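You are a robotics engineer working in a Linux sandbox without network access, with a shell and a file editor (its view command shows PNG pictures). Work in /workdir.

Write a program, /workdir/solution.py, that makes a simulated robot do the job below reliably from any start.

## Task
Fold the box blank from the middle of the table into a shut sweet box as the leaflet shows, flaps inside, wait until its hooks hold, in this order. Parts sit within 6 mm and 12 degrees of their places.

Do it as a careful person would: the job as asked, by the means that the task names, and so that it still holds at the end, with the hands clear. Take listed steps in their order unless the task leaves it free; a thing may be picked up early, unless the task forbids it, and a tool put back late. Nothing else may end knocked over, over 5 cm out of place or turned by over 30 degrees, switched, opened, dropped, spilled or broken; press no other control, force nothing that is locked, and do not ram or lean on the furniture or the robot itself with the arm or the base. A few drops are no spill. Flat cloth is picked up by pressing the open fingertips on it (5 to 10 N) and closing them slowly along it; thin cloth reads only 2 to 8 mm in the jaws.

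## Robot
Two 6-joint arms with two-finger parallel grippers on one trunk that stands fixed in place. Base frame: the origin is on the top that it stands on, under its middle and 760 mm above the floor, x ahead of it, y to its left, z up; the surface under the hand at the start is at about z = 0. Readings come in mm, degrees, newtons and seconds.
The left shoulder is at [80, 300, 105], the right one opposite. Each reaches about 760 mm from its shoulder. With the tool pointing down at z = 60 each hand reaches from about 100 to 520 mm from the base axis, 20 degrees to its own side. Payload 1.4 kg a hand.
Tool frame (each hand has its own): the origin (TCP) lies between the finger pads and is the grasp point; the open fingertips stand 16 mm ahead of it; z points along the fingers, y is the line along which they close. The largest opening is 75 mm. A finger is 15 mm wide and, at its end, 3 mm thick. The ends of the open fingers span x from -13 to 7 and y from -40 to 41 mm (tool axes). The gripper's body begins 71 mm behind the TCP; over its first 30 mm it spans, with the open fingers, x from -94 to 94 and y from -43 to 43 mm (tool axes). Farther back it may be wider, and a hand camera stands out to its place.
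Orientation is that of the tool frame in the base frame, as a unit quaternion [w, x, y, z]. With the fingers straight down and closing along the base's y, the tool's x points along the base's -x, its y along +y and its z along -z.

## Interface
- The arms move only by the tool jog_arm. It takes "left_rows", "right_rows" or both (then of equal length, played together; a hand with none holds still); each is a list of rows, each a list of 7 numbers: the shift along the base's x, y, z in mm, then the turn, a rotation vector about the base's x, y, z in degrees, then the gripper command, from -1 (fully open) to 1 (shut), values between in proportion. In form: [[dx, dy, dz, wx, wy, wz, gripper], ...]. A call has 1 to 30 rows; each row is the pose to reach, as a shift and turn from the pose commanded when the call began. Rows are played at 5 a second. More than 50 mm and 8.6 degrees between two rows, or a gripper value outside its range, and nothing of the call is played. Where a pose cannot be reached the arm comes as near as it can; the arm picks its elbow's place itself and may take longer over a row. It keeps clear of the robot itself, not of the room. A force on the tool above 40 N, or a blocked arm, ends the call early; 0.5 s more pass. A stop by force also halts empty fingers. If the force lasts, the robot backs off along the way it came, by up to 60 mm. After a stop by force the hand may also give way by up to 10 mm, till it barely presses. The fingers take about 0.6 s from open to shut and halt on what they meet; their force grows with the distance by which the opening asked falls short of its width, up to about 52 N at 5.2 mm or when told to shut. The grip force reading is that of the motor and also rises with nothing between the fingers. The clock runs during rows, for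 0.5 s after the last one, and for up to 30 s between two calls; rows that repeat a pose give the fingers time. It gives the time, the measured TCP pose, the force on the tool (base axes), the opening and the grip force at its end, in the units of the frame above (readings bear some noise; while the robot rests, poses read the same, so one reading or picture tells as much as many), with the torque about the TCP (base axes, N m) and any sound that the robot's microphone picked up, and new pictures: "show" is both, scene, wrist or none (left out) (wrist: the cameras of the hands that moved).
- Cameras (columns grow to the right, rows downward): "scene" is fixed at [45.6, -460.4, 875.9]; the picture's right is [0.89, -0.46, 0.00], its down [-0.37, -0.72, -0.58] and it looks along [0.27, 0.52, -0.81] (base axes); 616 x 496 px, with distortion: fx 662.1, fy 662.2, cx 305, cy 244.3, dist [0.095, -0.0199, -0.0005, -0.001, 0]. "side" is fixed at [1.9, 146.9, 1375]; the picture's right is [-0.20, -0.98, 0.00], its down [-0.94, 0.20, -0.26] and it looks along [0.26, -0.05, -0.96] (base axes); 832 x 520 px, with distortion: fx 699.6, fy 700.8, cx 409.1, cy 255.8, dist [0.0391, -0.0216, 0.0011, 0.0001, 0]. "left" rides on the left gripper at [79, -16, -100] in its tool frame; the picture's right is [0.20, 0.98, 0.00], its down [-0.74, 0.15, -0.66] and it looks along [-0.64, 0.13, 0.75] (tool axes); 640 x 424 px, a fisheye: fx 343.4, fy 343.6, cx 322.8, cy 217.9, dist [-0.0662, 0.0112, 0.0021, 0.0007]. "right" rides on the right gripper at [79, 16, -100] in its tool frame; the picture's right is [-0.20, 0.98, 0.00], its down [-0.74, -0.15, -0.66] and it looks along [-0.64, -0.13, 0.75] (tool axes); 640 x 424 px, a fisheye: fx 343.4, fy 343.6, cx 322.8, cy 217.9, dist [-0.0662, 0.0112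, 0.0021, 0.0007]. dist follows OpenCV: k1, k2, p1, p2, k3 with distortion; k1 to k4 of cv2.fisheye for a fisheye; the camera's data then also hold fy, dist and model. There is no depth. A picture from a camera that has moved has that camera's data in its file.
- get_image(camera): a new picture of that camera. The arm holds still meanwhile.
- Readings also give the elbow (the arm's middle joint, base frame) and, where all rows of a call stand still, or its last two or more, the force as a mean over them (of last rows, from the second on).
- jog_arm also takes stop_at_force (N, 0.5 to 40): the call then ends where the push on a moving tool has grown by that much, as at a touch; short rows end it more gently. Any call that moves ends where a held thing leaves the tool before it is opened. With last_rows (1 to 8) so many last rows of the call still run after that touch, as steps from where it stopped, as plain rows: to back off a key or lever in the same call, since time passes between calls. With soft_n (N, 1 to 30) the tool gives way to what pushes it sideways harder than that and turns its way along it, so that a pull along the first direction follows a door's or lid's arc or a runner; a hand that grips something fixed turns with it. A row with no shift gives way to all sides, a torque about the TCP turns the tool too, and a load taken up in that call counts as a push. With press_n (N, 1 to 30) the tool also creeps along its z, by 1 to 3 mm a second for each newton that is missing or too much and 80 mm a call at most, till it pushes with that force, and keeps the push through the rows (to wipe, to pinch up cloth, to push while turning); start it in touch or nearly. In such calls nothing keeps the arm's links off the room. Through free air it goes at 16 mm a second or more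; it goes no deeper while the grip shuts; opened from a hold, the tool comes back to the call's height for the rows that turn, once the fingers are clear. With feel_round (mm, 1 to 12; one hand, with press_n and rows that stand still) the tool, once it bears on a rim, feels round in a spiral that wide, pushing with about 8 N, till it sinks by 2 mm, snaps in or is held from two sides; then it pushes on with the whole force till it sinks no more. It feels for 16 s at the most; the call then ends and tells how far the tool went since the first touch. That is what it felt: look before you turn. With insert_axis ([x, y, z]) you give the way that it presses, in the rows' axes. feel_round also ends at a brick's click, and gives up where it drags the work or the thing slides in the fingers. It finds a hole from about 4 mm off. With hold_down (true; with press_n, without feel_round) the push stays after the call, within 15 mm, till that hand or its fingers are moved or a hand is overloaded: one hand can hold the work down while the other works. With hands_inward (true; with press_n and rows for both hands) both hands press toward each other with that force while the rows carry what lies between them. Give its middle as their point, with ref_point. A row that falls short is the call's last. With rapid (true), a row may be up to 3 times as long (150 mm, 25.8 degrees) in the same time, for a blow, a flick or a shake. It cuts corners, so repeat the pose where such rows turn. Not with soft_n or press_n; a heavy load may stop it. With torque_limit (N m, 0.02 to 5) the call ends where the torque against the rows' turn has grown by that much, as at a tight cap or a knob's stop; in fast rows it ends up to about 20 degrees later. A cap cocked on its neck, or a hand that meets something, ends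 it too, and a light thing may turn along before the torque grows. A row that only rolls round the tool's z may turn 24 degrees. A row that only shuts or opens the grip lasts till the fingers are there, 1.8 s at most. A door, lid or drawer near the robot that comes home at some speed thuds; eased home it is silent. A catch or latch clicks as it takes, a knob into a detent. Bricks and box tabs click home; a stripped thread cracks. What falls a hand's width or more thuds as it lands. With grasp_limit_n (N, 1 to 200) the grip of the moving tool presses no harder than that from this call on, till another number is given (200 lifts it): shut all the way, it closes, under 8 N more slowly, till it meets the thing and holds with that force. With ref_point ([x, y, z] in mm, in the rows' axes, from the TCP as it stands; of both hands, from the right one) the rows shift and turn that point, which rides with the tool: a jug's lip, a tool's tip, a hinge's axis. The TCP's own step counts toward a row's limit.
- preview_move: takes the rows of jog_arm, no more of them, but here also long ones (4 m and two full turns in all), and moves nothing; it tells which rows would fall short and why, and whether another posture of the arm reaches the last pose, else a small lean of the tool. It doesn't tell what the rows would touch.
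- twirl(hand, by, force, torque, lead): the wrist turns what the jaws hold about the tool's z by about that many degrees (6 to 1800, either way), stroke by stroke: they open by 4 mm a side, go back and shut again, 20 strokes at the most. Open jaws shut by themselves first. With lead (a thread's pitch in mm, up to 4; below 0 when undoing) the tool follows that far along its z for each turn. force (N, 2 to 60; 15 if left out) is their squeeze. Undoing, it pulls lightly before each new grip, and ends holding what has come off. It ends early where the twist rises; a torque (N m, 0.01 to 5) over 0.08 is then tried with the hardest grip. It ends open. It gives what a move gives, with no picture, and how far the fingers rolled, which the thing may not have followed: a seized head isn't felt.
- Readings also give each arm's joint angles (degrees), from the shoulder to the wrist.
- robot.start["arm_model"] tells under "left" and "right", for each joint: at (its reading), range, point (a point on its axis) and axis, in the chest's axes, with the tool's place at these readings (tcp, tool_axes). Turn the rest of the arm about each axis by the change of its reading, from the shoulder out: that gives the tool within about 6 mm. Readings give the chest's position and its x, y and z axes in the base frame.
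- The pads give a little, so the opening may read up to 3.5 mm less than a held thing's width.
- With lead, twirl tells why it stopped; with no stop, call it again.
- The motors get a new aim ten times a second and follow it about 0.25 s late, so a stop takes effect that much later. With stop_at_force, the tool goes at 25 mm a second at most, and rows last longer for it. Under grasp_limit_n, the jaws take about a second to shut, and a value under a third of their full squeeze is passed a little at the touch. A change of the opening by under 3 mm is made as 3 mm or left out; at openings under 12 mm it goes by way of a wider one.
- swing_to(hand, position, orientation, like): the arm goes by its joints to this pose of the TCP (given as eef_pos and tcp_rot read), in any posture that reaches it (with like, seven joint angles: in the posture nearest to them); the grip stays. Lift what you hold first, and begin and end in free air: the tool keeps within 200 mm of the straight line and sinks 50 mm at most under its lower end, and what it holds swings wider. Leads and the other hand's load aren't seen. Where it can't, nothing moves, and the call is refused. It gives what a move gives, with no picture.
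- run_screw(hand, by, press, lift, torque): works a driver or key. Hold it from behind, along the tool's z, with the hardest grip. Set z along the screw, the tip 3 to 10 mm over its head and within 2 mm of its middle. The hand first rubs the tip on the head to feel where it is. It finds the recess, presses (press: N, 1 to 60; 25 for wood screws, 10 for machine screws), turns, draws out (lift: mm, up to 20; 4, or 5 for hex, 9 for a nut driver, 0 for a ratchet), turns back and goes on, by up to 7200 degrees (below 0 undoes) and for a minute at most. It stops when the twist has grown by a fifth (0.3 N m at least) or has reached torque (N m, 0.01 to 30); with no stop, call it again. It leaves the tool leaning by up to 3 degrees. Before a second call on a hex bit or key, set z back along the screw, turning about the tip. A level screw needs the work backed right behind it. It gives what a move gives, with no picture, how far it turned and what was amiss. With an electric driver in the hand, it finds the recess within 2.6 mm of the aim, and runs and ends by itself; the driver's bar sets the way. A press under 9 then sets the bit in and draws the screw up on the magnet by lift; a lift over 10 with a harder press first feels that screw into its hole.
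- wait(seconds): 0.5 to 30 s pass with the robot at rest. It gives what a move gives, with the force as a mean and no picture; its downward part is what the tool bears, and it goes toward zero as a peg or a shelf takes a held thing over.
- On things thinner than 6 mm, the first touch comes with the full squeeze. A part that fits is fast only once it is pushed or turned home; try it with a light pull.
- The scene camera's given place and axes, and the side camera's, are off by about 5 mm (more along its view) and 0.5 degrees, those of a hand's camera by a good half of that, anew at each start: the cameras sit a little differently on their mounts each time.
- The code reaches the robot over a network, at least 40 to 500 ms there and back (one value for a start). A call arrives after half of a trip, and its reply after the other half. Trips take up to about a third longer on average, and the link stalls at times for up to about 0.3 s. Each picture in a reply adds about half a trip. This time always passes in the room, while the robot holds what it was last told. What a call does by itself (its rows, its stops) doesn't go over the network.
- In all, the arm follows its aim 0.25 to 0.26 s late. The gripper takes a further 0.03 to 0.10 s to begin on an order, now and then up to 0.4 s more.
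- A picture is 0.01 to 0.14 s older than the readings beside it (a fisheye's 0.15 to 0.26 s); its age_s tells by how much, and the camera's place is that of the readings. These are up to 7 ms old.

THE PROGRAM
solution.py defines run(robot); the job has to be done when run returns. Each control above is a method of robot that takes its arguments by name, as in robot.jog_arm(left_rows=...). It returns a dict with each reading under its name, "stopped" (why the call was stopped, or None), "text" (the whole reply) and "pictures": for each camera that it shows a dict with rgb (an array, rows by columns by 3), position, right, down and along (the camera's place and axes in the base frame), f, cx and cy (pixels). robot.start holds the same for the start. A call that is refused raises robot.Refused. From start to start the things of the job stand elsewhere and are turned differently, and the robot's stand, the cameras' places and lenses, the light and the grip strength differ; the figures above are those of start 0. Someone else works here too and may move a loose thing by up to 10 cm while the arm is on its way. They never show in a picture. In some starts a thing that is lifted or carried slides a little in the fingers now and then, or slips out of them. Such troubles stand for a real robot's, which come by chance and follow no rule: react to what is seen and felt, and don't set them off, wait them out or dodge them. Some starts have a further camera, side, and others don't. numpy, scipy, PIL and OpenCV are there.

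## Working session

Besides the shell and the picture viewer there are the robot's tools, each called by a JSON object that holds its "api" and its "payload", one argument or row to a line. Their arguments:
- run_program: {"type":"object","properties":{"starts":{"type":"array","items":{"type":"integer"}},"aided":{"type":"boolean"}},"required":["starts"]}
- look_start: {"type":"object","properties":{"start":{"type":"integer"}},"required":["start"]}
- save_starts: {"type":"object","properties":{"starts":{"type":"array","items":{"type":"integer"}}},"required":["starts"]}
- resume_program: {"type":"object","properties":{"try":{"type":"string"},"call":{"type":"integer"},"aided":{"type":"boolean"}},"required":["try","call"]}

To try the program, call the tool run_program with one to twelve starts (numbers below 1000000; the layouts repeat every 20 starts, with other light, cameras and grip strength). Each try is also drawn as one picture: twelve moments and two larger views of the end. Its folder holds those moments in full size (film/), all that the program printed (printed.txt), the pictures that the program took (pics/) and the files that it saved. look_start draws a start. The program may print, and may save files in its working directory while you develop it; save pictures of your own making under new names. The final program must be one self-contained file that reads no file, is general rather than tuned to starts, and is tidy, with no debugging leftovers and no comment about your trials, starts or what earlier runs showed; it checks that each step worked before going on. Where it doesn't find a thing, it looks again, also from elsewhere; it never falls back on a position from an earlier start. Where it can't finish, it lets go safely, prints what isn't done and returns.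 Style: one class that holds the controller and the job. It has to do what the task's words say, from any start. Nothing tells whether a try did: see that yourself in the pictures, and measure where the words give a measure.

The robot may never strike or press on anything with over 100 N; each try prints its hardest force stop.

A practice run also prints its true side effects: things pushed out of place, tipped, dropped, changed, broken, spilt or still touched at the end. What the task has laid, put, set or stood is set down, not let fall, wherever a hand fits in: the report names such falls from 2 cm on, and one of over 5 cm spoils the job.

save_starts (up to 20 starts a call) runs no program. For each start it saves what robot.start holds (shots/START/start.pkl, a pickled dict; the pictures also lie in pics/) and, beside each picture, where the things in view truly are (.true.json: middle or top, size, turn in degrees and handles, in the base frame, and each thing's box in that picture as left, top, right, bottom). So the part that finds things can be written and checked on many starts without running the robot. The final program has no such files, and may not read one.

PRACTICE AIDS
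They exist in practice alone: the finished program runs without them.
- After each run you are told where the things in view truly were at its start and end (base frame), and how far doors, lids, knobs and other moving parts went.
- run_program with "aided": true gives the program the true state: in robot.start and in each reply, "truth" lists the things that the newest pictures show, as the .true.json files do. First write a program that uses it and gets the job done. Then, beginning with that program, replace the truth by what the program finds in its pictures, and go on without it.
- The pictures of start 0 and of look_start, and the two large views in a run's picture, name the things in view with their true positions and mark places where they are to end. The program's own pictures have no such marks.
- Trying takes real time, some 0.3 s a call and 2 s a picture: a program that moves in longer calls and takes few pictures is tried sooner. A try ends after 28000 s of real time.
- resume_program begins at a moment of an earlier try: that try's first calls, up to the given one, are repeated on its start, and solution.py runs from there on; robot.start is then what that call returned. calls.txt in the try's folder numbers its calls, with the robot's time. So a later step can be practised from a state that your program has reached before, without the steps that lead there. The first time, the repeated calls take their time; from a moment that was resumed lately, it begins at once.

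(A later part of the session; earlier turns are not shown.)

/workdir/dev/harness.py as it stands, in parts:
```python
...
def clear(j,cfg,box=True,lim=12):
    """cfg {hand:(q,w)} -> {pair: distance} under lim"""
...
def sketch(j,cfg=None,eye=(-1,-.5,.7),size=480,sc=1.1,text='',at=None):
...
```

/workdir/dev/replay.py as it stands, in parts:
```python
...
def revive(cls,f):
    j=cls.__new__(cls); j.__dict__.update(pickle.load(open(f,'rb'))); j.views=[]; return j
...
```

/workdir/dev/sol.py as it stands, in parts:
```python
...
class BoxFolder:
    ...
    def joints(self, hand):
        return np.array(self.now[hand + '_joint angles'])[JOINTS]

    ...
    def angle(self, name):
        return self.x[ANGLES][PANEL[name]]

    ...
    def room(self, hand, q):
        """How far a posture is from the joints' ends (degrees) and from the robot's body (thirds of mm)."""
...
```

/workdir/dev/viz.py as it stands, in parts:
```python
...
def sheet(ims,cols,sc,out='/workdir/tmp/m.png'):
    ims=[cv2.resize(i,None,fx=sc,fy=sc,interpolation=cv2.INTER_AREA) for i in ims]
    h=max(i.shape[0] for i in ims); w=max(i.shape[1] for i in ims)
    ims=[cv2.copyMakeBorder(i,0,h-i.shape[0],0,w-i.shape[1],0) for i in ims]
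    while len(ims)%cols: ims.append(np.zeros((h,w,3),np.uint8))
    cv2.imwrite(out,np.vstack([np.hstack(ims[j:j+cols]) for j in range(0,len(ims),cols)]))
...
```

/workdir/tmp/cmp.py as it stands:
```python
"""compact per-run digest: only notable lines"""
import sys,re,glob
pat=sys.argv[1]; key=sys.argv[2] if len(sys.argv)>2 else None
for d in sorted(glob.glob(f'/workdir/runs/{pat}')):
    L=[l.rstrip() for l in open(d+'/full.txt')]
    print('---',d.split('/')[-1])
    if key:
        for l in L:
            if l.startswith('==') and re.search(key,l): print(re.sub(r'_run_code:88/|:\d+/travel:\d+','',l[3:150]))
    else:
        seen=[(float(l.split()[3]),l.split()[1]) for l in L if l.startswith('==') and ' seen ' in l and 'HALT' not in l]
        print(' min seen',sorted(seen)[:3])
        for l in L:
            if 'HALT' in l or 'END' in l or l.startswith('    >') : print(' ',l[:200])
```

{"api": "run_program", "payload": {
  "starts": [114,218,108,213,219,301,306,315],
  "aided": true
}}

```text
start 114: the program ran to its end; ended at 436 s after 224 calls; force stops 0; side effects: none; picture: runs/044_start114/film.png
truly, at the start (base frame, mm): box blank middle [340.0, -10.0, 1.0], turned -81.0 degrees; far lid corner tab middle [409.0, 224.0, 14.0], turned to 16.0 degrees (shut 90.0, open 0.0); far front hook tab middle [476.0, 342.0, 26.0], turned to 20.0 degrees (shut 90.0, open 0.0); mobile phone middle [361.0, -378.0, 5.0], turned -93.0 degrees; front wall middle [392.0, 408.0, 20.0], turned to 13.0 degrees (shut 90.0, open 0.0); far front hook tab middle [405.0, 400.0, 12.0], turned to -0.0 degrees (shut 90.0, open 0.0); near lid corner tab middle [384.0, 395.0, 2.0], turned to 0.0 degrees (shut 90.0, open 0.0); near lid corner tab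 middle [393.0, 399.0, 3.0], turned to 0.0 degrees (shut 90.0, open 0.0); near lid corner tab middle [350.0, 392.0, 1.0], turned to 0.0 degrees (shut 90.0, open 0.0); near lid corner tab middle [387.0, 410.0, 4.0], turned to 0.0 degrees (shut 90.0, open 0.0); tuck flap middle [306.0, 210.0, 9.0], turned to 34.0 degrees (shut 90.0, open 0.0); far lid side flap middle [417.0, 161.0, 11.0], turned to 33.9 degrees (shut 90.0, open 0.0); far end wall middle [528.0, 396.0, 25.0], turned to 22.0 degrees (shut 90.0, open 0.0); front wall middle [372.0, 462.0, 14.0], turned to -0.0 degrees (shut 90.0, open 0.0); box blank middle [442.0, 468.0, 16.0], turned -130.0 degrees; lid middle [316.0, 145.0, 1.0], turned to 1.0 degrees (shut 90.0, open 0.0)
truly, at the end (base frame, mm): box blank middle [276.0, -14.0, 1.0], turned 179.0 degrees; far front hook tab middle [476.0, 342.0, 26.0], turned to 20.0 degrees (shut 90.0, open 0.0); front wall middle [392.0, 408.0, 20.0], turned to 13.0 degrees (shut 90.0, open 0.0); mobile phone middle [361.0, -378.0, 5.0], turned -93.0 degrees; near lid corner tab middle [384.0, 395.0, 2.0], turned to 0.0 degrees (shut 90.0, open 0.0); near lid corner tab middle [393.0, 399.0, 3.0], turned to 0.0 degrees (shut 90.0, open 0.0); near lid corner tab middle [350.0, 392.0, 1.0], turned to 0.0 degrees (shut 90.0, open 0.0); front wall middle [372.0, 462.0, 14.0], turned to -0.0 degrees (shut 90.0, open 0.0); far end wall middle [528.0, 396.0, 25.0], turned to 22.0 degrees (shut 90.0, open 0.0); box blank middle [442.0, 468.0, 16.0], turned -130.0 degrees; near front hook tab middle [314.0, 478.0, 30.0], turned to 36.0 degrees (shut 90.0, open 0.0); front wall middle [333.0, 481.0, 12.0], turned to -0.1 degrees (shut 90.0, open 0.0); tuck flap middle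 [321.0, 478.0, 2.0], turned to 0.0 degrees (shut 90.0, open 0.0); tuck flap middle [302.0, 484.0, 1.0], turned to 0.0 degrees (shut 90.0, open 0.0); box blank middle [427.0, 519.0, 15.0], turned -134.0 degrees; near end wall middle [358.0, 538.0, 29.0], turned to 32.0 degrees (shut 90.0, open 0.0)
truly, parts that move: far lid corner tab turns from 90 (shut) to 0 (open) degrees: 16 at the start, 15.1 to 116.3 on the way, 89 at the end; far front hook tab turns from 90 (shut) to 0 (open) degrees: 20 at the start, 20 to 20 on the way, 20 at the end; front wall turns from 90 (shut) to 0 (open) degrees: 13 at the start, 13 to 13 on the way, 13 at the end; far front hook tab turns from 90 (shut) to 0 (open) degrees: -0 at the start, -0 to -0 on the way, -0 at the end; near lid corner tab turns from 90 (shut) to 0 (open) degrees: 0 at the start, 0 to 0 on the way, 0 at the end; near lid corner tab turns from 90 (shut) to 0 (open) degrees: 0 at the start, 0 to 0 on the way, 0 at the end; near lid corner tab turns from 90 (shut) to 0 (open) degrees: 0 at the start, 0 to 0 on the way, 0 at the end; near lid corner tab turns from 90 (shut) to 0 (open) degrees: 0 at the start, 0 to 0 on the way, 0 at the end
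The box is folded and shut.

start 218: the program ran to its end; ended at 541 s after 224 calls; force stops 0; side effects: none; picture: runs/044_start218/film.png
truly, at the start (base frame, mm): box blank middle [290.0, -10.0, 1.0], turned -81.0 degrees; far front hook tab middle [426.0, 342.0, 26.0], turned to 20.0 degrees (shut 90.0, open 0.0); far lid corner tab middle [359.0, 224.0, 14.0], turned to 16.0 degrees (shut 90.0, open 0.0); far front hook tab middle [355.0, 400.0, 12.0], turned to -0.0 degrees (shut 90.0, open 0.0); far end wall middle [478.0, 396.0, 25.0], turned to 22.0 degrees (shut 90.0, open 0.0); front wall middle [342.0, 408.0, 20.0], turned to 13.0 degrees (shut 90.0, open 0.0); near lid corner tab middle [343.0, 399.0, 3.0], turned to 0.0 degrees (shut 90.0, open 0.0); mobile phone middle [311.0, -378.0, 5.0], turned -93.0 degrees; near lid corner tab middle [334.0, 395.0, 2.0], turned to 0.0 degrees (shut 90.0, open 0.0); near lid corner tab middle [337.0, 410.0, 4.0], turned to 0.0 degrees (shut 90.0, open 0.0); far lid side flap middle [367.0, 161.0, 11.0], turned to 33.9 degrees (shut 90.0, open 0.0); near lid corner tab middle [300.0, 392.0, 1.0], turned to 0.0 degrees (shut 90.0, open 0.0); box blank middle [392.0, 468.0, 16.0], turned -130.0 degrees; tuck flap middle [256.0, 210.0, 9.0], turned to 34.0 degrees (shut 90.0, open 0.0); near lid side flap middle [603.0, -261.0, 139.0], turned to 88.7 degrees (shut 90.0, open 0.0); front wall middle [322.0, 462.0, 14.0], turned to -0.0 degrees (shut 90.0, open 0.0)
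truly, at the end (base frame, mm): box blank middle [287.0, -13.0, 1.0], turned 177.0 degrees; far front hook tab middle [426.0, 342.0, 26.0], turned to 20.0 degrees (shut 90.0, open 0.0); far front hook tab middle [355.0, 400.0, 12.0], turned to -0.0 degrees (shut 90.0, open 0.0); front wall middle [342.0, 408.0, 20.0], turned to 13.0 degrees (shut 90.0, open 0.0); far end wall middle [478.0, 396.0, 25.0], turned to 22.0 degrees (shut 90.0, open 0.0); near lid corner tab middle [343.0, 399.0, 3.0], turned to 0.0 degrees (shut 90.0, open 0.0); mobile phone middle [311.0, -378.0, 5.0], turned -93.0 degrees; near lid corner tab middle [334.0, 395.0, 2.0], turned to 0.0 degrees (shut 90.0, open 0.0); near lid corner tab middle [337.0, 410.0, 4.0], turned to 0.0 degrees (shut 90.0, open 0.0); phone side key middle [326.0, -417.0, 5.0], slid to -0.0 (shut 0.0, open 1.0); near lid corner tab middle [300.0, 392.0, 1.0], turned to 0.0 degrees (shut 90.0, open 0.0); box blank middle [392.0, 468.0, 16.0], turned -130.0 degrees; front wall middle [322.0, 462.0, 14.0], turned to -0.0 degrees (shut 90.0, open 0.0); far back hook tab middle [523.0, 458.0, 23.0], turned to 22.0 degrees (shut 90.0, open 0.0); near lid side flap middle [603.0, -261.0, 139.0], turned to 88.7 degrees (shut 90.0, open 0.0); near lid side flap middle [599.0, -431.0, 138.0], turned to 88.7 degrees (shut 90.0, open 0.0)
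truly, parts that move: far front hook tab turns from 90 (shut) to 0 (open) degrees: 20 at the start, 20 to 20 on the way, 20 at the end; far lid corner tab turns from 90 (shut) to 0 (open) degrees: 16 at the start, 14.9 to 115.2 on the way, 89 at the end; far front hook tab turns from 90 (shut) to 0 (open) degrees: -0 at the start, -0 to -0 on the way, -0 at the end; far end wall turns from 90 (shut) to 0 (open) degrees: 22 at the start, 22 to 90.3 on the way, 22 at the end; front wall turns from 90 (shut) to 0 (open) degrees: 13 at the start, 13 to 13 on the way, 13 at the end; near lid corner tab turns from 90 (shut) to 0 (open) degrees: 0 at the start, 0 to 0 on the way, 0 at the end; near lid corner tab turns from 90 (shut) to 0 (open) degrees: 0 at the start, 0 to 0 on the way, 0 at the end; near lid corner tab turns from 90 (shut) to 0 (open) degrees: 0 at the start, 0 to 0 on the way, 0 at the end
The box is folded and shut.

start 108: the program ran to its end; ended at 465 s after 224 calls; force stops 0; side effects: none; picture: runs/044_start108/film.png
truly, at the start (base frame, mm): box blank middle [290.0, -110.0, 1.0], turned -81.0 degrees; far front hook tab middle [426.0, 242.0, 26.0], turned to 20.0 degrees (shut 90.0, open 0.0); front wall middle [342.0, 308.0, 20.0], turned to 13.0 degrees (shut 90.0, open 0.0); far front hook tab middle [355.0, 300.0, 12.0], turned to -0.0 degrees (shut 90.0, open 0.0); far end wall middle [478.0, 296.0, 25.0], turned to 22.0 degrees (shut 90.0, open 0.0); box blank middle [392.0, 368.0, 16.0], turned -130.0 degrees; near lid corner tab middle [343.0, 299.0, 3.0], turned to 0.0 degrees (shut 90.0, open 0.0); near lid corner tab middle [337.0, 310.0, 4.0], turned to 0.0 degrees (shut 90.0, open 0.0); near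 lid corner tab middle [334.0, 295.0, 2.0], turned to 0.0 degrees (shut 90.0, open 0.0); front wall middle [322.0, 362.0, 14.0], turned to -0.0 degrees (shut 90.0, open 0.0); near lid corner tab middle [300.0, 292.0, 1.0], turned to 0.0 degrees (shut 90.0, open 0.0); box blank middle [377.0, 419.0, 15.0], turned -134.0 degrees; far back hook tab middle [523.0, 358.0, 23.0], turned to 22.0 degrees (shut 90.0, open 0.0); far front hook tab middle [406.0, -159.0, 20.0], turned to 10.0 degrees (shut 90.0, open 0.0); back wall middle [443.0, 428.0, 17.0], turned to -0.7 degrees (shut 90.0, open 0.0); far lid side flap middle [558.0, -211.0, 137.0], turned to 88.7 degrees (shut 90.0, open 0.0)
truly, at the end (base frame, mm): box blank middle [287.0, -12.0, 1.0], turned -179.0 degrees; box blank middle [392.0, 368.0, 16.0], turned -130.0 degrees; front wall middle [342.0, 308.0, 20.0], turned to 13.0 degrees (shut 90.0, open 0.0); far front hook tab middle [355.0, 300.0, 12.0], turned to -0.0 degrees (shut 90.0, open 0.0); far end wall middle [478.0, 296.0, 25.0], turned to 22.0 degrees (shut 90.0, open 0.0); far front hook tab middle [426.0, 242.0, 26.0], turned to 20.0 degrees (shut 90.0, open 0.0); front wall middle [322.0, 362.0, 14.0], turned to -0.0 degrees (shut 90.0, open 0.0); near lid corner tab middle [337.0, 310.0, 4.0], turned to 0.0 degrees (shut 90.0, open 0.0); near lid corner tab middle [343.0, 299.0, 3.0], turned to 0.0 degrees (shut 90.0, open 0.0); box blank middle [377.0, 419.0, 15.0], turned -134.0 degrees; near lid corner tab middle [334.0, 295.0, 2.0], turned to 0.0 degrees (shut 90.0, open 0.0); back wall middle [443.0, 428.0, 17.0], turned to -0.7 degrees (shut 90.0, open 0.0); far back hook tab middle [523.0, 358.0, 23.0], turned to 22.0 degrees (shut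 90.0, open 0.0); box blank middle [344.0, 432.0, 14.0], turned -140.0 degrees; near lid corner tab middle [300.0, 292.0, 1.0], turned to 0.0 degrees (shut 90.0, open 0.0); near end wall middle [308.0, 438.0, 29.0], turned to 32.0 degrees (shut 90.0, open 0.0)
truly, parts that move: far front hook tab turns from 90 (shut) to 0 (open) degrees: 20 at the start, 20 to 20 on the way, 20 at the end; front wall turns from 90 (shut) to 0 (open) degrees: 13 at the start, 13 to 13 on the way, 13 at the end; far front hook tab turns from 90 (shut) to 0 (open) degrees: -0 at the start, -0 to -0 on the way, -0 at the end; far end wall turns from 90 (shut) to 0 (open) degrees: 22 at the start, 22 to 91.4 on the way, 22 at the end; near lid corner tab turns from 90 (shut) to 0 (open) degrees: 0 at the start, 0 to 0 on the way, 0 at the end; near lid corner tab turns from 90 (shut) to 0 (open) degrees: 0 at the start, 0 to 0 on the way, 0 at the end; near lid corner tab turns from 90 (shut) to 0 (open) degrees: 0 at the start, 0 to 0 on the way, 0 at the end; front wall turns from 90 (shut) to 0 (open) degrees: -0 at the start, -0 to -0 on the way, -0 at the end
The box is folded and shut.

start 213: the program ran to its end; ended at 454 s after 224 calls; force stops 0; side effects: none; picture: runs/044_start213/film.png
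truly, at the start (base frame, mm): box blank middle [290.0, -110.0, 1.0], turned -81.0 degrees; far front hook tab middle [426.0, 242.0, 26.0], turned to 20.0 degrees (shut 90.0, open 0.0); front wall middle [342.0, 308.0, 20.0], turned to 13.0 degrees (shut 90.0, open 0.0); far end wall middle [478.0, 296.0, 25.0], turned to 22.0 degrees (shut 90.0, open 0.0); box blank middle [392.0, 368.0, 16.0], turned -130.0 degrees; near lid corner tab middle [334.0, 295.0, 2.0], turned to 0.0 degrees (shut 90.0, open 0.0); front wall middle [322.0, 362.0, 14.0], turned to -0.0 degrees (shut 90.0, open 0.0); near lid corner tab middle [300.0, 292.0, 1.0], turned to 0.0 degrees (shut 90.0, open 0.0); box blank middle [377.0, 419.0, 15.0], turned -134.0 degrees; far back hook tab middle [523.0, 358.0, 23.0], turned to 22.0 degrees (shut 90.0, open 0.0); far front hook tab middle [406.0, -159.0, 20.0], turned to 10.0 degrees (shut 90.0, open 0.0); back wall middle [443.0, 428.0, 17.0], turned to -0.7 degrees (shut 90.0, open 0.0); far lid side flap middle [558.0, -211.0, 137.0], turned to 88.7 degrees (shut 90.0, open 0.0); front wall middle [283.0, 381.0, 12.0], turned to -0.1 degrees (shut 90.0, open 0.0); near front hook tab middle [264.0, 378.0, 30.0], turned to 36.0 degrees (shut 90.0, open 0.0); box blank middle [344.0, 432.0, 14.0], turned -140.0 degrees
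truly, at the end (base frame, mm): box blank middle [277.0, -19.0, 1.0], turned 174.0 degrees; box blank middle [392.0, 368.0, 16.0], turned -130.0 degrees; front wall middle [342.0, 308.0, 20.0], turned to 13.0 degrees (shut 90.0, open 0.0); far front hook tab middle [355.0, 300.0, 12.0], turned to -0.0 degrees (shut 90.0, open 0.0); far end wall middle [478.0, 296.0, 25.0], turned to 22.0 degrees (shut 90.0, open 0.0); far front hook tab middle [426.0, 242.0, 26.0], turned to 20.0 degrees (shut 90.0, open 0.0); near lid corner tab middle [337.0, 310.0, 4.0], turned to 0.0 degrees (shut 90.0, open 0.0); near lid corner tab middle [343.0, 299.0, 3.0], turned to 0.0 degrees (shut 90.0, open 0.0); box blank middle [377.0, 419.0, 15.0], turned -134.0 degrees; near lid corner tab middle [334.0, 295.0, 2.0], turned to 0.0 degrees (shut 90.0, open 0.0); back wall middle [443.0, 428.0, 17.0], turned to -0.7 degrees (shut 90.0, open 0.0); far back hook tab middle [523.0, 358.0, 23.0], turned to 22.0 degrees (shut 90.0, open 0.0); near lid corner tab middle [300.0, 292.0, 1.0], turned to 0.0 degrees (shut 90.0, open 0.0); near front hook tab middle [264.0, 378.0, 30.0], turned to 36.0 degrees (shut 90.0, open 0.0); near end wall middle [308.0, 438.0, 29.0], turned to 32.0 degrees (shut 90.0, open 0.0); front wall middle [283.0, 381.0, 12.0], turned to -0.1 degrees (shut 90.0, open 0.0)
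truly, parts that move: far front hook tab turns from 90 (shut) to 0 (open) degrees: 20 at the start, 20 to 20 on the way, 20 at the end; front wall turns from 90 (shut) to 0 (open) degrees: 13 at the start, 13 to 13 on the way, 13 at the end; far end wall turns from 90 (shut) to 0 (open) degrees: 22 at the start, 22 to 92.6 on the way, 22 at the end; near lid corner tab turns from 90 (shut) to 0 (open) degrees: 0 at the start, 0 to 0 on the way, 0 at the end; front wall turns from 90 (shut) to 0 (open) degrees: -0 at the start, -0 to -0 on the way, -0 at the end; near lid corner tab turns from 90 (shut) to 0 (open) degrees: 0 at the start, 0 to 0 on the way, 0 at the end; far back hook tab turns from 90 (shut) to 0 (open) degrees: 22 at the start, 0.4 to 90.6 on the way, 22 at the end; far front hook tab turns from 90 (shut) to 0 (open) degrees: 10 at the start, 10 to 10 on the way, 10 at the end
The box is folded and shut.

start 219: the program ran to its end; ended at 495 s after 224 calls; force stops 0; side effects: none; picture: runs/044_start219/film.png
truly, at the start (base frame, mm): box blank middle [290.0, -10.0, 1.0], turned -81.0 degrees; far front hook tab middle [426.0, 342.0, 26.0], turned to 20.0 degrees (shut 90.0, open 0.0); far lid corner tab middle [359.0, 224.0, 14.0], turned to 16.0 degrees (shut 90.0, open 0.0); far front hook tab middle [355.0, 400.0, 12.0], turned to -0.0 degrees (shut 90.0, open 0.0); front wall middle [342.0, 408.0, 20.0], turned to 13.0 degrees (shut 90.0, open 0.0); far end wall middle [478.0, 396.0, 25.0], turned to 22.0 degrees (shut 90.0, open 0.0); near lid corner tab middle [343.0, 399.0, 3.0], turned to 0.0 degrees (shut 90.0, open 0.0); mobile phone middle [311.0, -378.0, 5.0], turned -93.0 degrees; near lid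 corner tab middle [334.0, 395.0, 2.0], turned to 0.0 degrees (shut 90.0, open 0.0); near lid corner tab middle [337.0, 410.0, 4.0], turned to 0.0 degrees (shut 90.0, open 0.0); far lid side flap middle [367.0, 161.0, 11.0], turned to 33.9 degrees (shut 90.0, open 0.0); near lid corner tab middle [300.0, 392.0, 1.0], turned to 0.0 degrees (shut 90.0, open 0.0); tuck flap middle [256.0, 210.0, 9.0], turned to 34.0 degrees (shut 90.0, open 0.0); box blank middle [392.0, 468.0, 16.0], turned -130.0 degrees; near lid side flap middle [603.0, -261.0, 139.0], turned to 88.7 degrees (shut 90.0, open 0.0); front wall middle [322.0, 462.0, 14.0], turned to -0.0 degrees (shut 90.0, open 0.0)
truly, at the end (base frame, mm): box blank middle [280.0, -4.0, 1.0], turned 180.0 degrees; far front hook tab middle [426.0, 342.0, 26.0], turned to 20.0 degrees (shut 90.0, open 0.0); front wall middle [342.0, 408.0, 20.0], turned to 13.0 degrees (shut 90.0, open 0.0); far front hook tab middle [355.0, 400.0, 12.0], turned to -0.0 degrees (shut 90.0, open 0.0); far end wall middle [478.0, 396.0, 25.0], turned to 22.0 degrees (shut 90.0, open 0.0); near lid corner tab middle [343.0, 399.0, 3.0], turned to 0.0 degrees (shut 90.0, open 0.0); near lid corner tab middle [334.0, 395.0, 2.0], turned to 0.0 degrees (shut 90.0, open 0.0); near lid corner tab middle [337.0, 410.0, 4.0], turned to 0.0 degrees (shut 90.0, open 0.0); mobile phone middle [311.0, -378.0, 5.0], turned -93.0 degrees; near lid corner tab middle [300.0, 392.0, 1.0], turned to 0.0 degrees (shut 90.0, open 0.0); phone side key middle [326.0, -417.0, 5.0], slid to -0.0 (shut 0.0, open 1.0); box blank middle [392.0, 468.0, 16.0], turned -130.0 degrees; front wall middle [322.0, 462.0, 14.0], turned to -0.0 degrees (shut 90.0, open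 0.0); near lid side flap middle [603.0, -261.0, 139.0], turned to 88.7 degrees (shut 90.0, open 0.0); far back hook tab middle [523.0, 458.0, 23.0], turned to 22.0 degrees (shut 90.0, open 0.0); near front hook tab middle [264.0, 478.0, 30.0], turned to 36.0 degrees (shut 90.0, open 0.0)
truly, parts that move: far front hook tab turns from 90 (shut) to 0 (open) degrees: 20 at the start, 20 to 20 on the way, 20 at the end; far lid corner tab turns from 90 (shut) to 0 (open) degrees: 16 at the start, 15 to 115.4 on the way, 89 at the end; far front hook tab turns from 90 (shut) to 0 (open) degrees: -0 at the start, -0 to -0 on the way, -0 at the end; front wall turns from 90 (shut) to 0 (open) degrees: 13 at the start, 13 to 13 on the way, 13 at the end; far end wall turns from 90 (shut) to 0 (open) degrees: 22 at the start, 22 to 90.1 on the way, 22 at the end; near lid corner tab turns from 90 (shut) to 0 (open) degrees: 0 at the start, 0 to 0 on the way, 0 at the end; near lid corner tab turns from 90 (shut) to 0 (open) degrees: 0 at the start, 0 to 0 on the way, 0 at the end; near lid corner tab turns from 90 (shut) to 0 (open) degrees: 0 at the start, 0 to 0 on the way, 0 at the end
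The box is folded and shut.

start 301: the program ran to its end; ended at 452 s after 224 calls; force stops 0; side effects: none; picture: runs/044_start301/film.png
truly, at the start (base frame, mm): box blank middle [290.0, -60.0, 1.0], turned -81.0 degrees; far front hook tab middle [426.0, 292.0, 26.0], turned to 20.0 degrees (shut 90.0, open 0.0); front wall middle [342.0, 358.0, 20.0], turned to 13.0 degrees (shut 90.0, open 0.0); far end wall middle [478.0, 346.0, 25.0], turned to 22.0 degrees (shut 90.0, open 0.0); near lid corner tab middle [343.0, 349.0, 3.0], turned to 0.0 degrees (shut 90.0, open 0.0); near lid corner tab middle [334.0, 345.0, 2.0], turned to 0.0 degrees (shut 90.0, open 0.0); box blank middle [392.0, 418.0, 16.0], turned -130.0 degrees; near lid corner tab middle [300.0, 342.0, 1.0], turned to 0.0 degrees (shut 90.0, open 0.0); far lid corner tab middle [359.0, 174.0, 14.0], turned to 16.0 degrees (shut 90.0, open 0.0); front wall middle [322.0, 412.0, 14.0], turned to -0.0 degrees (shut 90.0, open 0.0); far back hook tab middle [523.0, 408.0, 23.0], turned to 22.0 degrees (shut 90.0, open 0.0); mobile phone middle [311.0, -428.0, 5.0], turned -93.0 degrees; near lid side flap middle [603.0, -311.0, 139.0], turned to 88.7 degrees (shut 90.0, open 0.0); far lid side flap middle [558.0, -161.0, 137.0], turned to 88.7 degrees (shut 90.0, open 0.0); box blank middle [377.0, 469.0, 15.0], turned -134.0 degrees; near front hook tab middle [264.0, 428.0, 30.0], turned to 36.0 degrees (shut 90.0, open 0.0)
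truly, at the end (base frame, mm): box blank middle [287.0, -12.0, 1.0], turned 179.0 degrees; far front hook tab middle [426.0, 292.0, 26.0], turned to 20.0 degrees (shut 90.0, open 0.0); front wall middle [342.0, 358.0, 20.0], turned to 13.0 degrees (shut 90.0, open 0.0); far front hook tab middle [355.0, 350.0, 12.0], turned to -0.0 degrees (shut 90.0, open 0.0); far end wall middle [478.0, 346.0, 25.0], turned to 22.0 degrees (shut 90.0, open 0.0); near lid corner tab middle [343.0, 349.0, 3.0], turned to 0.0 degrees (shut 90.0, open 0.0); box blank middle [392.0, 418.0, 16.0], turned -130.0 degrees; near lid corner tab middle [337.0, 360.0, 4.0], turned to 0.0 degrees (shut 90.0, open 0.0); near lid corner tab middle [334.0, 345.0, 2.0], turned to 0.0 degrees (shut 90.0, open 0.0); near lid corner tab middle [300.0, 342.0, 1.0], turned to 0.0 degrees (shut 90.0, open 0.0); box blank middle [377.0, 469.0, 15.0], turned -134.0 degrees; far back hook tab middle [523.0, 408.0, 23.0], turned to 22.0 degrees (shut 90.0, open 0.0); mobile phone middle [311.0, -428.0, 5.0], turned -93.0 degrees; near lid side flap middle [603.0, -311.0, 139.0], turned to 88.7 degrees (shut 90.0, open 0.0); back wall middle [443.0, 478.0, 17.0], turned to -0.7 degrees (shut 90.0, open 0.0); front wall middle [283.0, 431.0, 12.0], turned to -0.1 degrees (shut 90.0, open 0.0)
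truly, parts that move: far front hook tab turns from 90 (shut) to 0 (open) degrees: 20 at the start, 1.3 to 90.6 on the way, 88.9 at the end; front wall turns from 90 (shut) to 0 (open) degrees: 13 at the start, 13 to 13 on the way, 13 at the end; far end wall turns from 90 (shut) to 0 (open) degrees: 22 at the start, 22 to 90.4 on the way, 22 at the end; near lid corner tab turns from 90 (shut) to 0 (open) degrees: 0 at the start, 0 to 0 on the way, 0 at the end; near lid corner tab turns from 90 (shut) to 0 (open) degrees: 0 at the start, 0 to 0 on the way, 0 at the end; near lid corner tab turns from 90 (shut) to 0 (open) degrees: 0 at the start, 0 to 0 on the way, 0 at the end; far lid corner tab turns from 90 (shut) to 0 (open) degrees: 16 at the start, 15.1 to 115.3 on the way, 89 at the end; front wall turns from 90 (shut) to 0 (open) degrees: -0 at the start, -0 to -0 on the way, -0 at the end
The box is folded and shut.

start 306: the program ran to its end; ended at 564 s after 280 calls; force stops 0; side effects: none; picture: runs/044_start306/film.png
truly, at the start (base frame, mm): box blank middle [290.0, -10.0, 1.0], turned -81.0 degrees; far front hook tab middle [426.0, 342.0, 26.0], turned to 20.0 degrees (shut 90.0, open 0.0); far lid corner tab middle [359.0, 224.0, 14.0], turned to 16.0 degrees (shut 90.0, open 0.0); far front hook tab middle [355.0, 400.0, 12.0], turned to -0.0 degrees (shut 90.0, open 0.0); far end wall middle [478.0, 396.0, 25.0], turned to 22.0 degrees (shut 90.0, open 0.0); front wall middle [342.0, 408.0, 20.0], turned to 13.0 degrees (shut 90.0, open 0.0); mobile phone middle [311.0, -378.0, 5.0], turned -93.0 degrees; near lid corner tab middle [343.0, 399.0, 3.0], turned to 0.0 degrees (shut 90.0, open 0.0); near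 lid corner tab middle [334.0, 395.0, 2.0], turned to 0.0 degrees (shut 90.0, open 0.0); near lid corner tab middle [337.0, 410.0, 4.0], turned to 0.0 degrees (shut 90.0, open 0.0); far lid side flap middle [367.0, 161.0, 11.0], turned to 33.9 degrees (shut 90.0, open 0.0); near lid corner tab middle [300.0, 392.0, 1.0], turned to 0.0 degrees (shut 90.0, open 0.0); tuck flap middle [256.0, 210.0, 9.0], turned to 34.0 degrees (shut 90.0, open 0.0); box blank middle [392.0, 468.0, 16.0], turned -130.0 degrees; near lid side flap middle [603.0, -261.0, 139.0], turned to 88.7 degrees (shut 90.0, open 0.0); front wall middle [322.0, 462.0, 14.0], turned to -0.0 degrees (shut 90.0, open 0.0)
truly, at the end (base frame, mm): box blank middle [260.0, -18.0, 1.0], turned -179.0 degrees; far front hook tab middle [426.0, 342.0, 26.0], turned to 20.0 degrees (shut 90.0, open 0.0); front wall middle [342.0, 408.0, 20.0], turned to 13.0 degrees (shut 90.0, open 0.0); far front hook tab middle [355.0, 400.0, 12.0], turned to -0.0 degrees (shut 90.0, open 0.0); near lid corner tab middle [343.0, 399.0, 3.0], turned to 0.0 degrees (shut 90.0, open 0.0); mobile phone middle [311.0, -378.0, 5.0], turned -93.0 degrees; near lid corner tab middle [334.0, 395.0, 2.0], turned to 0.0 degrees (shut 90.0, open 0.0); far end wall middle [478.0, 396.0, 25.0], turned to 22.0 degrees (shut 90.0, open 0.0); near lid corner tab middle [337.0, 410.0, 4.0], turned to 0.0 degrees (shut 90.0, open 0.0); phone side key middle [326.0, -417.0, 5.0], slid to -0.0 (shut 0.0, open 1.0); near lid corner tab middle [300.0, 392.0, 1.0], turned to 0.0 degrees (shut 90.0, open 0.0); box blank middle [392.0, 468.0, 16.0], turned -130.0 degrees; front wall middle [322.0, 462.0, 14.0], turned to -0.0 degrees (shut 90.0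, open 0.0); near front hook tab middle [264.0, 478.0, 30.0], turned to 36.0 degrees (shut 90.0, open 0.0); near lid side flap middle [603.0, -261.0, 139.0], turned to 88.7 degrees (shut 90.0, open 0.0); front wall middle [283.0, 481.0, 12.0], turned to -0.1 degrees (shut 90.0, open 0.0)
truly, parts that move: far front hook tab turns from 90 (shut) to 0 (open) degrees: 20 at the start, 20 to 20 on the way, 20 at the end; far lid corner tab turns from 90 (shut) to 0 (open) degrees: 16 at the start, 12.8 to 118 on the way, 89 at the end; far front hook tab turns from 90 (shut) to 0 (open) degrees: -0 at the start, -0 to -0 on the way, -0 at the end; far end wall turns from 90 (shut) to 0 (open) degrees: 22 at the start, 22 to 89.9 on the way, 22 at the end; front wall turns from 90 (shut) to 0 (open) degrees: 13 at the start, 13 to 13 on the way, 13 at the end; near lid corner tab turns from 90 (shut) to 0 (open) degrees: 0 at the start, 0 to 0 on the way, 0 at the end; near lid corner tab turns from 90 (shut) to 0 (open) degrees: 0 at the start, 0 to 0 on the way, 0 at the end; near lid corner tab turns from 90 (shut) to 0 (open) degrees: 0 at the start, 0 to 0 on the way, 0 at the end
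Could not fold the corner tabs: the box is not seen where it should be.
The box is folded and shut.

start 315: the program ran to its end; ended at 428 s after 224 calls; force stops 0; side effects: none; picture: runs/044_start315/film.png
truly, at the start (base frame, mm): box blank middle [290.0, -10.0, 1.0], turned -81.0 degrees; far front hook tab middle [426.0, 342.0, 26.0], turned to 20.0 degrees (shut 90.0, open 0.0); far lid corner tab middle [359.0, 224.0, 14.0], turned to 16.0 degrees (shut 90.0, open 0.0); far front hook tab middle [355.0, 400.0, 12.0], turned to -0.0 degrees (shut 90.0, open 0.0); front wall middle [342.0, 408.0, 20.0], turned to 13.0 degrees (shut 90.0, open 0.0); far end wall middle [478.0, 396.0, 25.0], turned to 22.0 degrees (shut 90.0, open 0.0); mobile phone middle [311.0, -378.0, 5.0], turned -93.0 degrees; near lid corner tab middle [343.0, 399.0, 3.0], turned to 0.0 degrees (shut 90.0, open 0.0); near lid corner tab middle [334.0, 395.0, 2.0], turned to 0.0 degrees (shut 90.0, open 0.0); near lid corner tab middle [337.0, 410.0, 4.0], turned to 0.0 degrees (shut 90.0, open 0.0); far lid side flap middle [367.0, 161.0, 11.0], turned to 33.9 degrees (shut 90.0, open 0.0); near lid corner tab middle [300.0, 392.0, 1.0], turned to 0.0 degrees (shut 90.0, open 0.0); tuck flap middle [256.0, 210.0, 9.0], turned to 34.0 degrees (shut 90.0, open 0.0); box blank middle [392.0, 468.0, 16.0], turned -130.0 degrees; near lid side flap middle [603.0, -261.0, 139.0], turned to 88.7 degrees (shut 90.0, open 0.0); front wall middle [322.0, 462.0, 14.0], turned to -0.0 degrees (shut 90.0, open 0.0)
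truly, at the end (base frame, mm): box blank middle [269.0, -12.0, 1.0], turned 178.0 degrees; far front hook tab middle [426.0, 342.0, 26.0], turned to 20.0 degrees (shut 90.0, open 0.0); front wall middle [342.0, 408.0, 20.0], turned to 13.0 degrees (shut 90.0, open 0.0); far front hook tab middle [355.0, 400.0, 12.0], turned to -0.0 degrees (shut 90.0, open 0.0); near lid corner tab middle [343.0, 399.0, 3.0], turned to 0.0 degrees (shut 90.0, open 0.0); near lid corner tab middle [334.0, 395.0, 2.0], turned to 0.0 degrees (shut 90.0, open 0.0); near lid corner tab middle [337.0, 410.0, 4.0], turned to 0.0 degrees (shut 90.0, open 0.0); far end wall middle [478.0, 396.0, 25.0], turned to 22.0 degrees (shut 90.0, open 0.0); mobile phone middle [311.0, -378.0, 5.0], turned -93.0 degrees; near lid corner tab middle [300.0, 392.0, 1.0], turned to 0.0 degrees (shut 90.0, open 0.0); phone side key middle [326.0, -417.0, 5.0], slid to -0.0 (shut 0.0, open 1.0); box blank middle [392.0, 468.0, 16.0], turned -130.0 degrees; front wall middle [322.0, 462.0, 14.0], turned to -0.0 degrees (shut 90.0, open 0.0); near lid side flap middle [603.0, -261.0, 139.0], turned to 88.7 degrees (shut 90.0, open 0.0); near front hook tab middle [264.0, 478.0, 30.0], turned to 36.0 degrees (shut 90.0, open 0.0); front wall middle [283.0, 481.0, 12.0], turned to -0.1 degrees (shut 90.0, open 0.0)
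truly, parts that move: far front hook tab turns from 90 (shut) to 0 (open) degrees: 20 at the start, 20 to 20 on the way, 20 at the end; far lid corner tab turns from 90 (shut) to 0 (open) degrees: 16 at the start, 15.1 to 115 on the way, 89 at the end; far front hook tab turns from 90 (shut) to 0 (open) degrees: -0 at the start, -0 to -0 on the way, -0 at the end; front wall turns from 90 (shut) to 0 (open) degrees: 13 at the start, 13 to 13 on the way, 13 at the end; far end wall turns from 90 (shut) to 0 (open) degrees: 22 at the start, 22 to 90.4 on the way, 22 at the end; near lid corner tab turns from 90 (shut) to 0 (open) degrees: 0 at the start, 0 to 0 on the way, 0 at the end; near lid corner tab turns from 90 (shut) to 0 (open) degrees: 0 at the start, 0 to 0 on the way, 0 at the end; near lid corner tab turns from 90 (shut) to 0 (open) degrees: 0 at the start, 0 to 0 on the way, 0 at the end
The box is folded and shut.
```

```bash
cd /workdir; python tmp/cmp.py '044*' | grep -v "^  *>" | cut -c1-210; grep -h "^    >" runs/044*/full.txt | cut -c1-70 | sort | uniq -c | sort -rn | head; grep -n -B14 -A3 HALT runs/044_start306/full.txt | cut -c1-260
```

```text
--- 044_start108
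 min seen [(0.6, '#115'), (0.71, '#135'), (0.71, '#165')]
  == END fhookR=20 cornerL=89 sideL=89 tuck=85 lid=93 bhookL=88 back=90 front=89 cornerR=89 sideR=89 endR=90 endL=90 fhookL=89 bhookR=89
--- 044_start114
 min seen [(0.56, '#115'), (0.64, '#185'), (0.72, '#206')]
  == END cornerR=89 tuck=85 sideR=89 lid=93 cornerL=89 sideL=89 bhookL=88 back=90 endL=90 bhookR=89 front=89 fhookR=89 fhookL=89 endR=90
--- 044_start213
 min seen [(0.57, '#115'), (0.7, '#185'), (0.7, '#99')]
  == END fhookR=20 cornerL=89 tuck=86 sideL=89 lid=92 front=89 bhookL=88 back=90 cornerR=89 sideR=89 endR=90 fhookL=89 endL=90 bhookR=89
--- 044_start218
 min seen [(0.53, '#115'), (0.64, '#185'), (0.7, '#99')]
  == END cornerR=89 sideR=89 tuck=84 cornerL=89 sideL=89 lid=93 bhookL=88 back=90 endL=90 bhookR=89 fhookL=89 front=89 fhookR=89 endR=90
--- 044_start219
 min seen [(0.6, '#115'), (0.67, '#185'), (0.7, '#165')]
  == END cornerR=89 sideR=89 tuck=86 cornerL=89 sideL=89 lid=92 bhookL=88 back=90 endL=90 bhookR=89 fhookL=89 front=89 fhookR=89 endR=90
--- 044_start301
 min seen [(0.64, '#115'), (0.7, '#185'), (0.74, '#165')]
  == END cornerR=89 cornerL=89 sideL=89 tuck=85 lid=93 bhookL=88 back=90 fhookR=89 sideR=89 front=89 fhookL=89 endL=90 bhookR=89 endR=90
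--- 044_start306
 min seen [(0.28, '#161'), (0.54, '#115'), (0.63, '#193')]
  == #161 HALT step 3: the box is not seen where it should be
  == END cornerR=89 sideR=89 tuck=84 cornerL=89 sideL=89 lid=93 bhookL=89 back=90 bhookR=89 endL=90 fhookL=89 front=89 fhookR=89 endR=90
--- 044_start315
 min seen [(0.59, '#115'), (0.63, '#185'), (0.7, '#221')]
  == END cornerR=89 sideR=89 tuck=85 cornerL=89 sideL=89 lid=93 bhookL=88 back=90 endL=90 bhookR=89 fhookL=89 front=89 fhookR=89 endR=90
     98     > heard: thud
     32     > heard: thud, thud
     13     > heard: thud, thud, thud, thud
      1     > the right forearm leant on something, up to 9 N
      1     > the right forearm leant on something, up to 10 N
      1     > heard: thud, thud, thud
241-== #153 t=308 fold_corner_tabs:1095/take:789 261 -14 5 y-90 t4 cornerL=45
242-      | l at [-111.1   50.9  160.1] err [-1.9 -0.6  1.3] [ 0.4 -0.2  0.2] F [-2.4 -1.9  0.2] w 30.3 | r at [112.4  53.7 162.6] err [0.  0.  0.7] [ 0.4  0.3 -0.2] F [ 0.4 -0.8  2.3] w 30.0
243-== #154 t=314 fold_corner_tabs:1095/take:790 281 -27 1 y-97 t0 cornerR=13 sideL=26 tuck=43
244-      | l at [-109.6   51.2  158.6] err [-0.3 -0.3 -0.1] [ 0.1 -0.1 -0.3] F [ 0.5 -0.4  1.5] w 0.0 | r at [112.3  53.9 160.9] err [-0.1  0.3 -1.1] [-0.  -0.1  0.1] F [-1.6 -0.2  2. ] w 0.0
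245-== #155 t=319 fold_corner_tabs:1096/swing:798 281 -27 1 y-97 t0 
246-      | l at [-74.   44.6 138.9] err [-0.7  0.3 -0.8] [0.3 0.1 0.1] F [ 1.   1.4 -0.3] w 0.0 | r at [106.3  46.8 143.6] err [-0.1  0.  -0.6] [-0.1 -0.1  0.2] F [-3.2  2.3  2. ] w 0.0
247-== #156 t=322 fold_corner_tabs:1097/swing:798 281 -27 1 y-97 t0 
248-      | l at [-97.3  43.9 140.8] err [-0.4 -0.8 -0.1] [0.1 0.1 0.1] F [ 0.6 -1.1  1.6] w 0.0 | r at [ 75.8  44.6 137. ] err [-0.3  0.2 -1.3] [-0.  -0.2 -0. ] F [ 1.6  0.7 -0.3] w 0.0
249-== #157 t=325 fold_corner_tabs:1098/swing:798 281 -27 1 y-97 t0 
250-      | l at [-97.1  43.8 140.5] err [-0.2 -0.9 -0.4] [ 0.   0.1 -0. ] F [0.2 0.3 1.1] w 0.0 | r at [ 99.6  44.8 138.1] err [ 0.   0.1 -0.9] [-0.1 -0.1 -0. ] F [-4.1  0.7  1.1] w 0.0
251-== #158 t=328 fold_corner_tabs:1099/let_go:807 281 -27 1 y-97 t0 
252-      | l at [-101.6    1.3  159. ] err [-0.2  0.6 -0.3] [-0.1  0.2 -0. ] F [-1.3  0.6 -1.7] w 74.7 | r at [104.1   1.2 156.2] err [-0.3  0.5 -1. ] [-0.1 -0.1  0.1] F [-1.2 -1.   0.9] w 75.1
253-#161 look ('left', 'right') share 0.28 pose [ -1.6   0.1 -92.1 273.  -15.9   1.4] true [281.0, -27.0, 1.0] front=90(90) back=90(90) lid=-7(-5) tuck=75(43) endR=90(90) fhookR=89(89) bhookR=89(89) sideR=21(20) cornerR=56(13) endL=90(90) fhookL=89(89) bhookL=
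254-== #161   seen 0.28 _run_code:88/fold_corner_tabs:1102 cornerR=56(13) cornerL=51(46) tuck=75(43)
255:== #161 HALT step 3: the box is not seen where it should be
256-== #162 t=332 withdraw:158/withdraw:817 281 -27 1 y-97 t0 
257-      | l at [-103.     1.4  158.3] err [-0.1  0.6 -0.4] [-0.1  0.1 -0. ] F [-0.6  0.5 -0.5] w 74.7
258-== #163 t=334 withdraw:818/let_go:807 281 -27 1 y-97 t0 
```

```bash
cd /workdir; grep -c "leant" runs/0[34]*/full.txt | grep -v ":0"; for f in $(grep -l leant runs/044*/full.txt); do echo $f; grep -B3 -A3 "leant" $f | cut -c1-250; done; echo; sed -n 232,241p runs/044_start306/full.txt | cut -c1-420
```

```text
runs/044_start306/full.txt:2
runs/044_start306/full.txt
    > heard: thud
== #211 t=426 fold_corner_tabs:1096/swing:798 261 -19 2 y-89 t1 cornerL=114 cornerR=40
      | l at [-73.8  36.5 153.3] err [ 0.5 -1.2  0.2] [-0.2 -0.2 -0.1] F [-5.7 -0.3  0.8] w 0.4 | r at [104.9  44.  157.3] err [-0.5  1.   0.6] [ 0.1 -0.2  0.4] F [0.5 0.7 1.2] w 0.4
    > the right forearm leant on something, up to 10 N
    > heard: thud, thud
== #212 t=429 fold_corner_tabs:1097/swing:798 262 -21 3 y-88 t2 cornerL=58 cornerR=118
      | l at [-99.9  37.5 153.6] err [-2.1 -1.  -0.2] [-0.1  0.2  0.2] F [ 0.8 -1.3  6. ] w 0.4 | r at [ 70.3  40.6 156.4] err [-4.9  2.8  3.8] [0.7 1.3 0.5] F [ 5.2  3.9 -0. ] w 0.4
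    > the right forearm leant on something, up to 9 N
    > heard: thud
== #213 t=432 fold_corner_tabs:1098/swing:798 261 -18 1 y-89 t0 cornerR=61 lid=-3
      | l at [-98.5  37.7 154.1] err [-0.7 -0.8  0.4] [ 0.  -0.1  0.1] F [ 0.4 -0.8  1.5] w 0.4 | r at [ 98.   39.4 152.8] err [-0.7  0.9 -0.3] [ 0.2  0.1 -0.1] F [-5.  -0.2  2.6] w 0.4

== #146   seen 0.82 hook_end:1081/hook:1023 cornerR=-6(15) tuck=76(26) cornerL=7(40)
== #147 t=298 hook_end:1082/let_go:807 261 -14 1 y-90 t0 
      | l at [-69.1 -57.   92.3] err [-0.7 -1.  -0.9] [-0.1  0.   0.2] F [ 1.3  0.7 -2. ] w 74.7
== #148 t=301 take:787/travel:733 261 -14 1 y-90 t0 
      | l at [-122.9   -3.2  178.3] err [0.3 0.3 0.4] [ 0.   0.2 -0.3] F [3.2 0.9 3. ] w 74.7
== #149 t=304 take:787/travel:733 261 -14 1 y-90 t0 
      | r at [122.7   0.2 184.7] err [-0.6  0.6 -1.1] [-0.2  0.2  0.1] F [-1.2  0.6  2.4] w 73.3
#152 look ('left', 'right') share 0.65 pose [ -0.5   0.  -90.7 272.4 -15.2   1.5] true [261.0, -14.0, 1.0] front=90(90) back=90(90) lid=-7(-6) tuck=76(26) endR=90(90) fhookR=89(89) bhookR=89(89) sideR=21(20) cornerR=-6(15) endL=90(90) fhookL=89(89) bhookL=89(89) sideL=30(26) cornerL=7(40) 0.2s
== #152   seen 0.65 fold_corner_tabs:1095/take:788 cornerL=7(40) cornerR=-6(15) tuck=76(26)
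== #153 t=308 fold_corner_tabs:1095/take:789 261 -14 5 y-90 t4 cornerL=45
```

```bash
cd /workdir; grep -E "seen|FOUND" runs/044_start306/full.txt | cut -c1-140 | sed -n 8,34p; cat > tmp/cl.py <<'E'
import sys; sys.path.insert(0,'/workdir/dev')
from replay import *
ims=[]
for a in sys.argv[1:]:
    run,n=a.split('#'); j=revive(BoxFolder,f'runs/{run}/st/{n}.pkl')
    cfg={h:(j.joints(h),j.width[h]) for h in HANDS}
    print(a,j.x[2:5],'tuck %.0f lid %.0f'%(j.angle('tuck'),j.angle('lid')),{k:round(v) for k,v in sorted(clear(j,cfg,box=False,lim=30).items(),key=lambda x:x[1])[:6]},'room',[round(j.room(h,j.joints(h))) for h in HANDS],j.joints('right'))
    ims+=[sketch(j,cfg,eye=e,sc=.7,at=[0,-100,120]) for e in ((0,.01,1),(-.3,-1,.2))]
sheet(ims[:4],4,.8)
E
python tmp/cl.py 044_start306#212 044_start306#156 044_start315#156 044_start114#156  044_start108#156
```

```text
== #51   seen 0.71 raise_walls:963/take:788 cornerR=-6(16) cornerL=7(42) tuck=76(33)
== #59   seen 0.75 raise_walls:969/take:788 cornerL=7(42) tuck=76(32) cornerR=-6(16)
== #67   seen 0.80 raise_back:988/take:788 cornerR=-7(16) tuck=77(32)
== #81   seen 0.81 raise_walls:976/hook:1016 cornerR=-6(16) cornerL=7(41) tuck=77(30)
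== #86   seen 0.81 raise_walls:976/hook:1023 cornerR=-6(16) bhookL=95(89) cornerL=7(41) tuck=77(30)
== #90   seen 0.77 _run_code:88/raise_walls:979 cornerR=-6(16) cornerL=7(41) tuck=76(30)
== #94   seen 0.75 hook_end:1072/take:788 cornerL=7(41) cornerR=-6(16) tuck=76(30)
== #99   seen 0.76 hook_left_end:1085/hook_end:1076 cornerL=7(41) cornerR=-6(16) tuck=76(30)
== #105   seen 0.84 hook_end:1081/hook:1016 cornerL=7(41) tuck=76(29) cornerR=-6(15)
== #110   seen 0.86 hook_end:1081/hook:1023 cornerL=7(40) tuck=76(29) cornerR=-6(15)
== #115   seen 0.54 hook_end:1072/take:788 cornerL=7(40) cornerR=-6(15) tuck=76(28)
== #120   seen 0.80 hook_right_end:1088/hook_end:1076 cornerR=-6(15) cornerL=7(40) tuck=76(28)
== #127   seen 0.87 hook_end:1081/hook:1016 cornerR=-6(15) cornerL=7(40) tuck=76(28)
== #132   seen 0.87 hook_end:1081/hook:1023 cornerR=-6(15) cornerL=7(40) tuck=76(27)
== #135   seen 0.74 hook_end:1080/wipe_back_tab:1060 cornerR=-6(15) cornerL=7(40) tuck=76(27)
== #141   seen 0.85 hook_end:1081/hook:1016 cornerR=-6(15) tuck=76(26) cornerL=7(40)
== #146   seen 0.82 hook_end:1081/hook:1023 cornerR=-6(15) tuck=76(26) cornerL=7(40)
== #152   seen 0.65 fold_corner_tabs:1095/take:788 cornerL=7(40) cornerR=-6(15) tuck=76(26)
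== #161   seen 0.28 _run_code:88/fold_corner_tabs:1102 cornerR=56(13) cornerL=51(46) tuck=75(43)
== #161 HALT step 3: the box is not seen where it should be
== #181   seen 0.79 find:893/recognise:878 
== #181 FOUND done=3 [-97.  292.5 -26.5]
== #185   seen 0.64 carry_along:937/take:788 
== #193   seen 0.63 bring_home:955/carry_along:948 
== #203   seen 0.75 _run_code:88/bring_home:954 
== #208   seen 0.75 fold_corner_tabs:1095/take:788 
== #217   seen 0.75 _run_code:88/fold_corner_tabs:1102 
044_start306#212 [-89.6 269.6 -14.6] tuck 44 lid -5 {} room [29, 30] [ 56.5 -13.6 114.9  51.5 132.   70.3]
044_start306#156 [-90.7 272.4 -15.2] tuck 76 lid -7 {} room [27, 17] [ 68.5 -19.1 145.9   0.8 161.2  56. ]
044_start315#156 [-92.7 272.2 -14.6] tuck 30 lid -6 {'l.w5/r.w5': 24, 'l.w4/r.w5': 24, 'l.rack/r.w5': 27, 'l.rack/r.w4': 30} room [31, 21] [ 51.2  -4.3  99.8  67.1 121.   72.6]
044_start114#156 [-91.9 272.6 -13.4] tuck 31 lid -6 {'l.w5/r.w5': 26, 'l.w4/r.w5': 26, 'l.rack/r.w5': 29} room [33, 24] [ 50.3  -4.6 100.4  64.5 121.2  70.7]
044_start108#156 [-91.5 273.8 -10.6] tuck 31 lid -6 {'l.w5/r.w5': 25, 'l.w4/r.w5': 25, 'l.rack/r.w5': 28} room [35, 26] [ 51.4  -4.4  99.5  62.4 121.9  72.2]
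```

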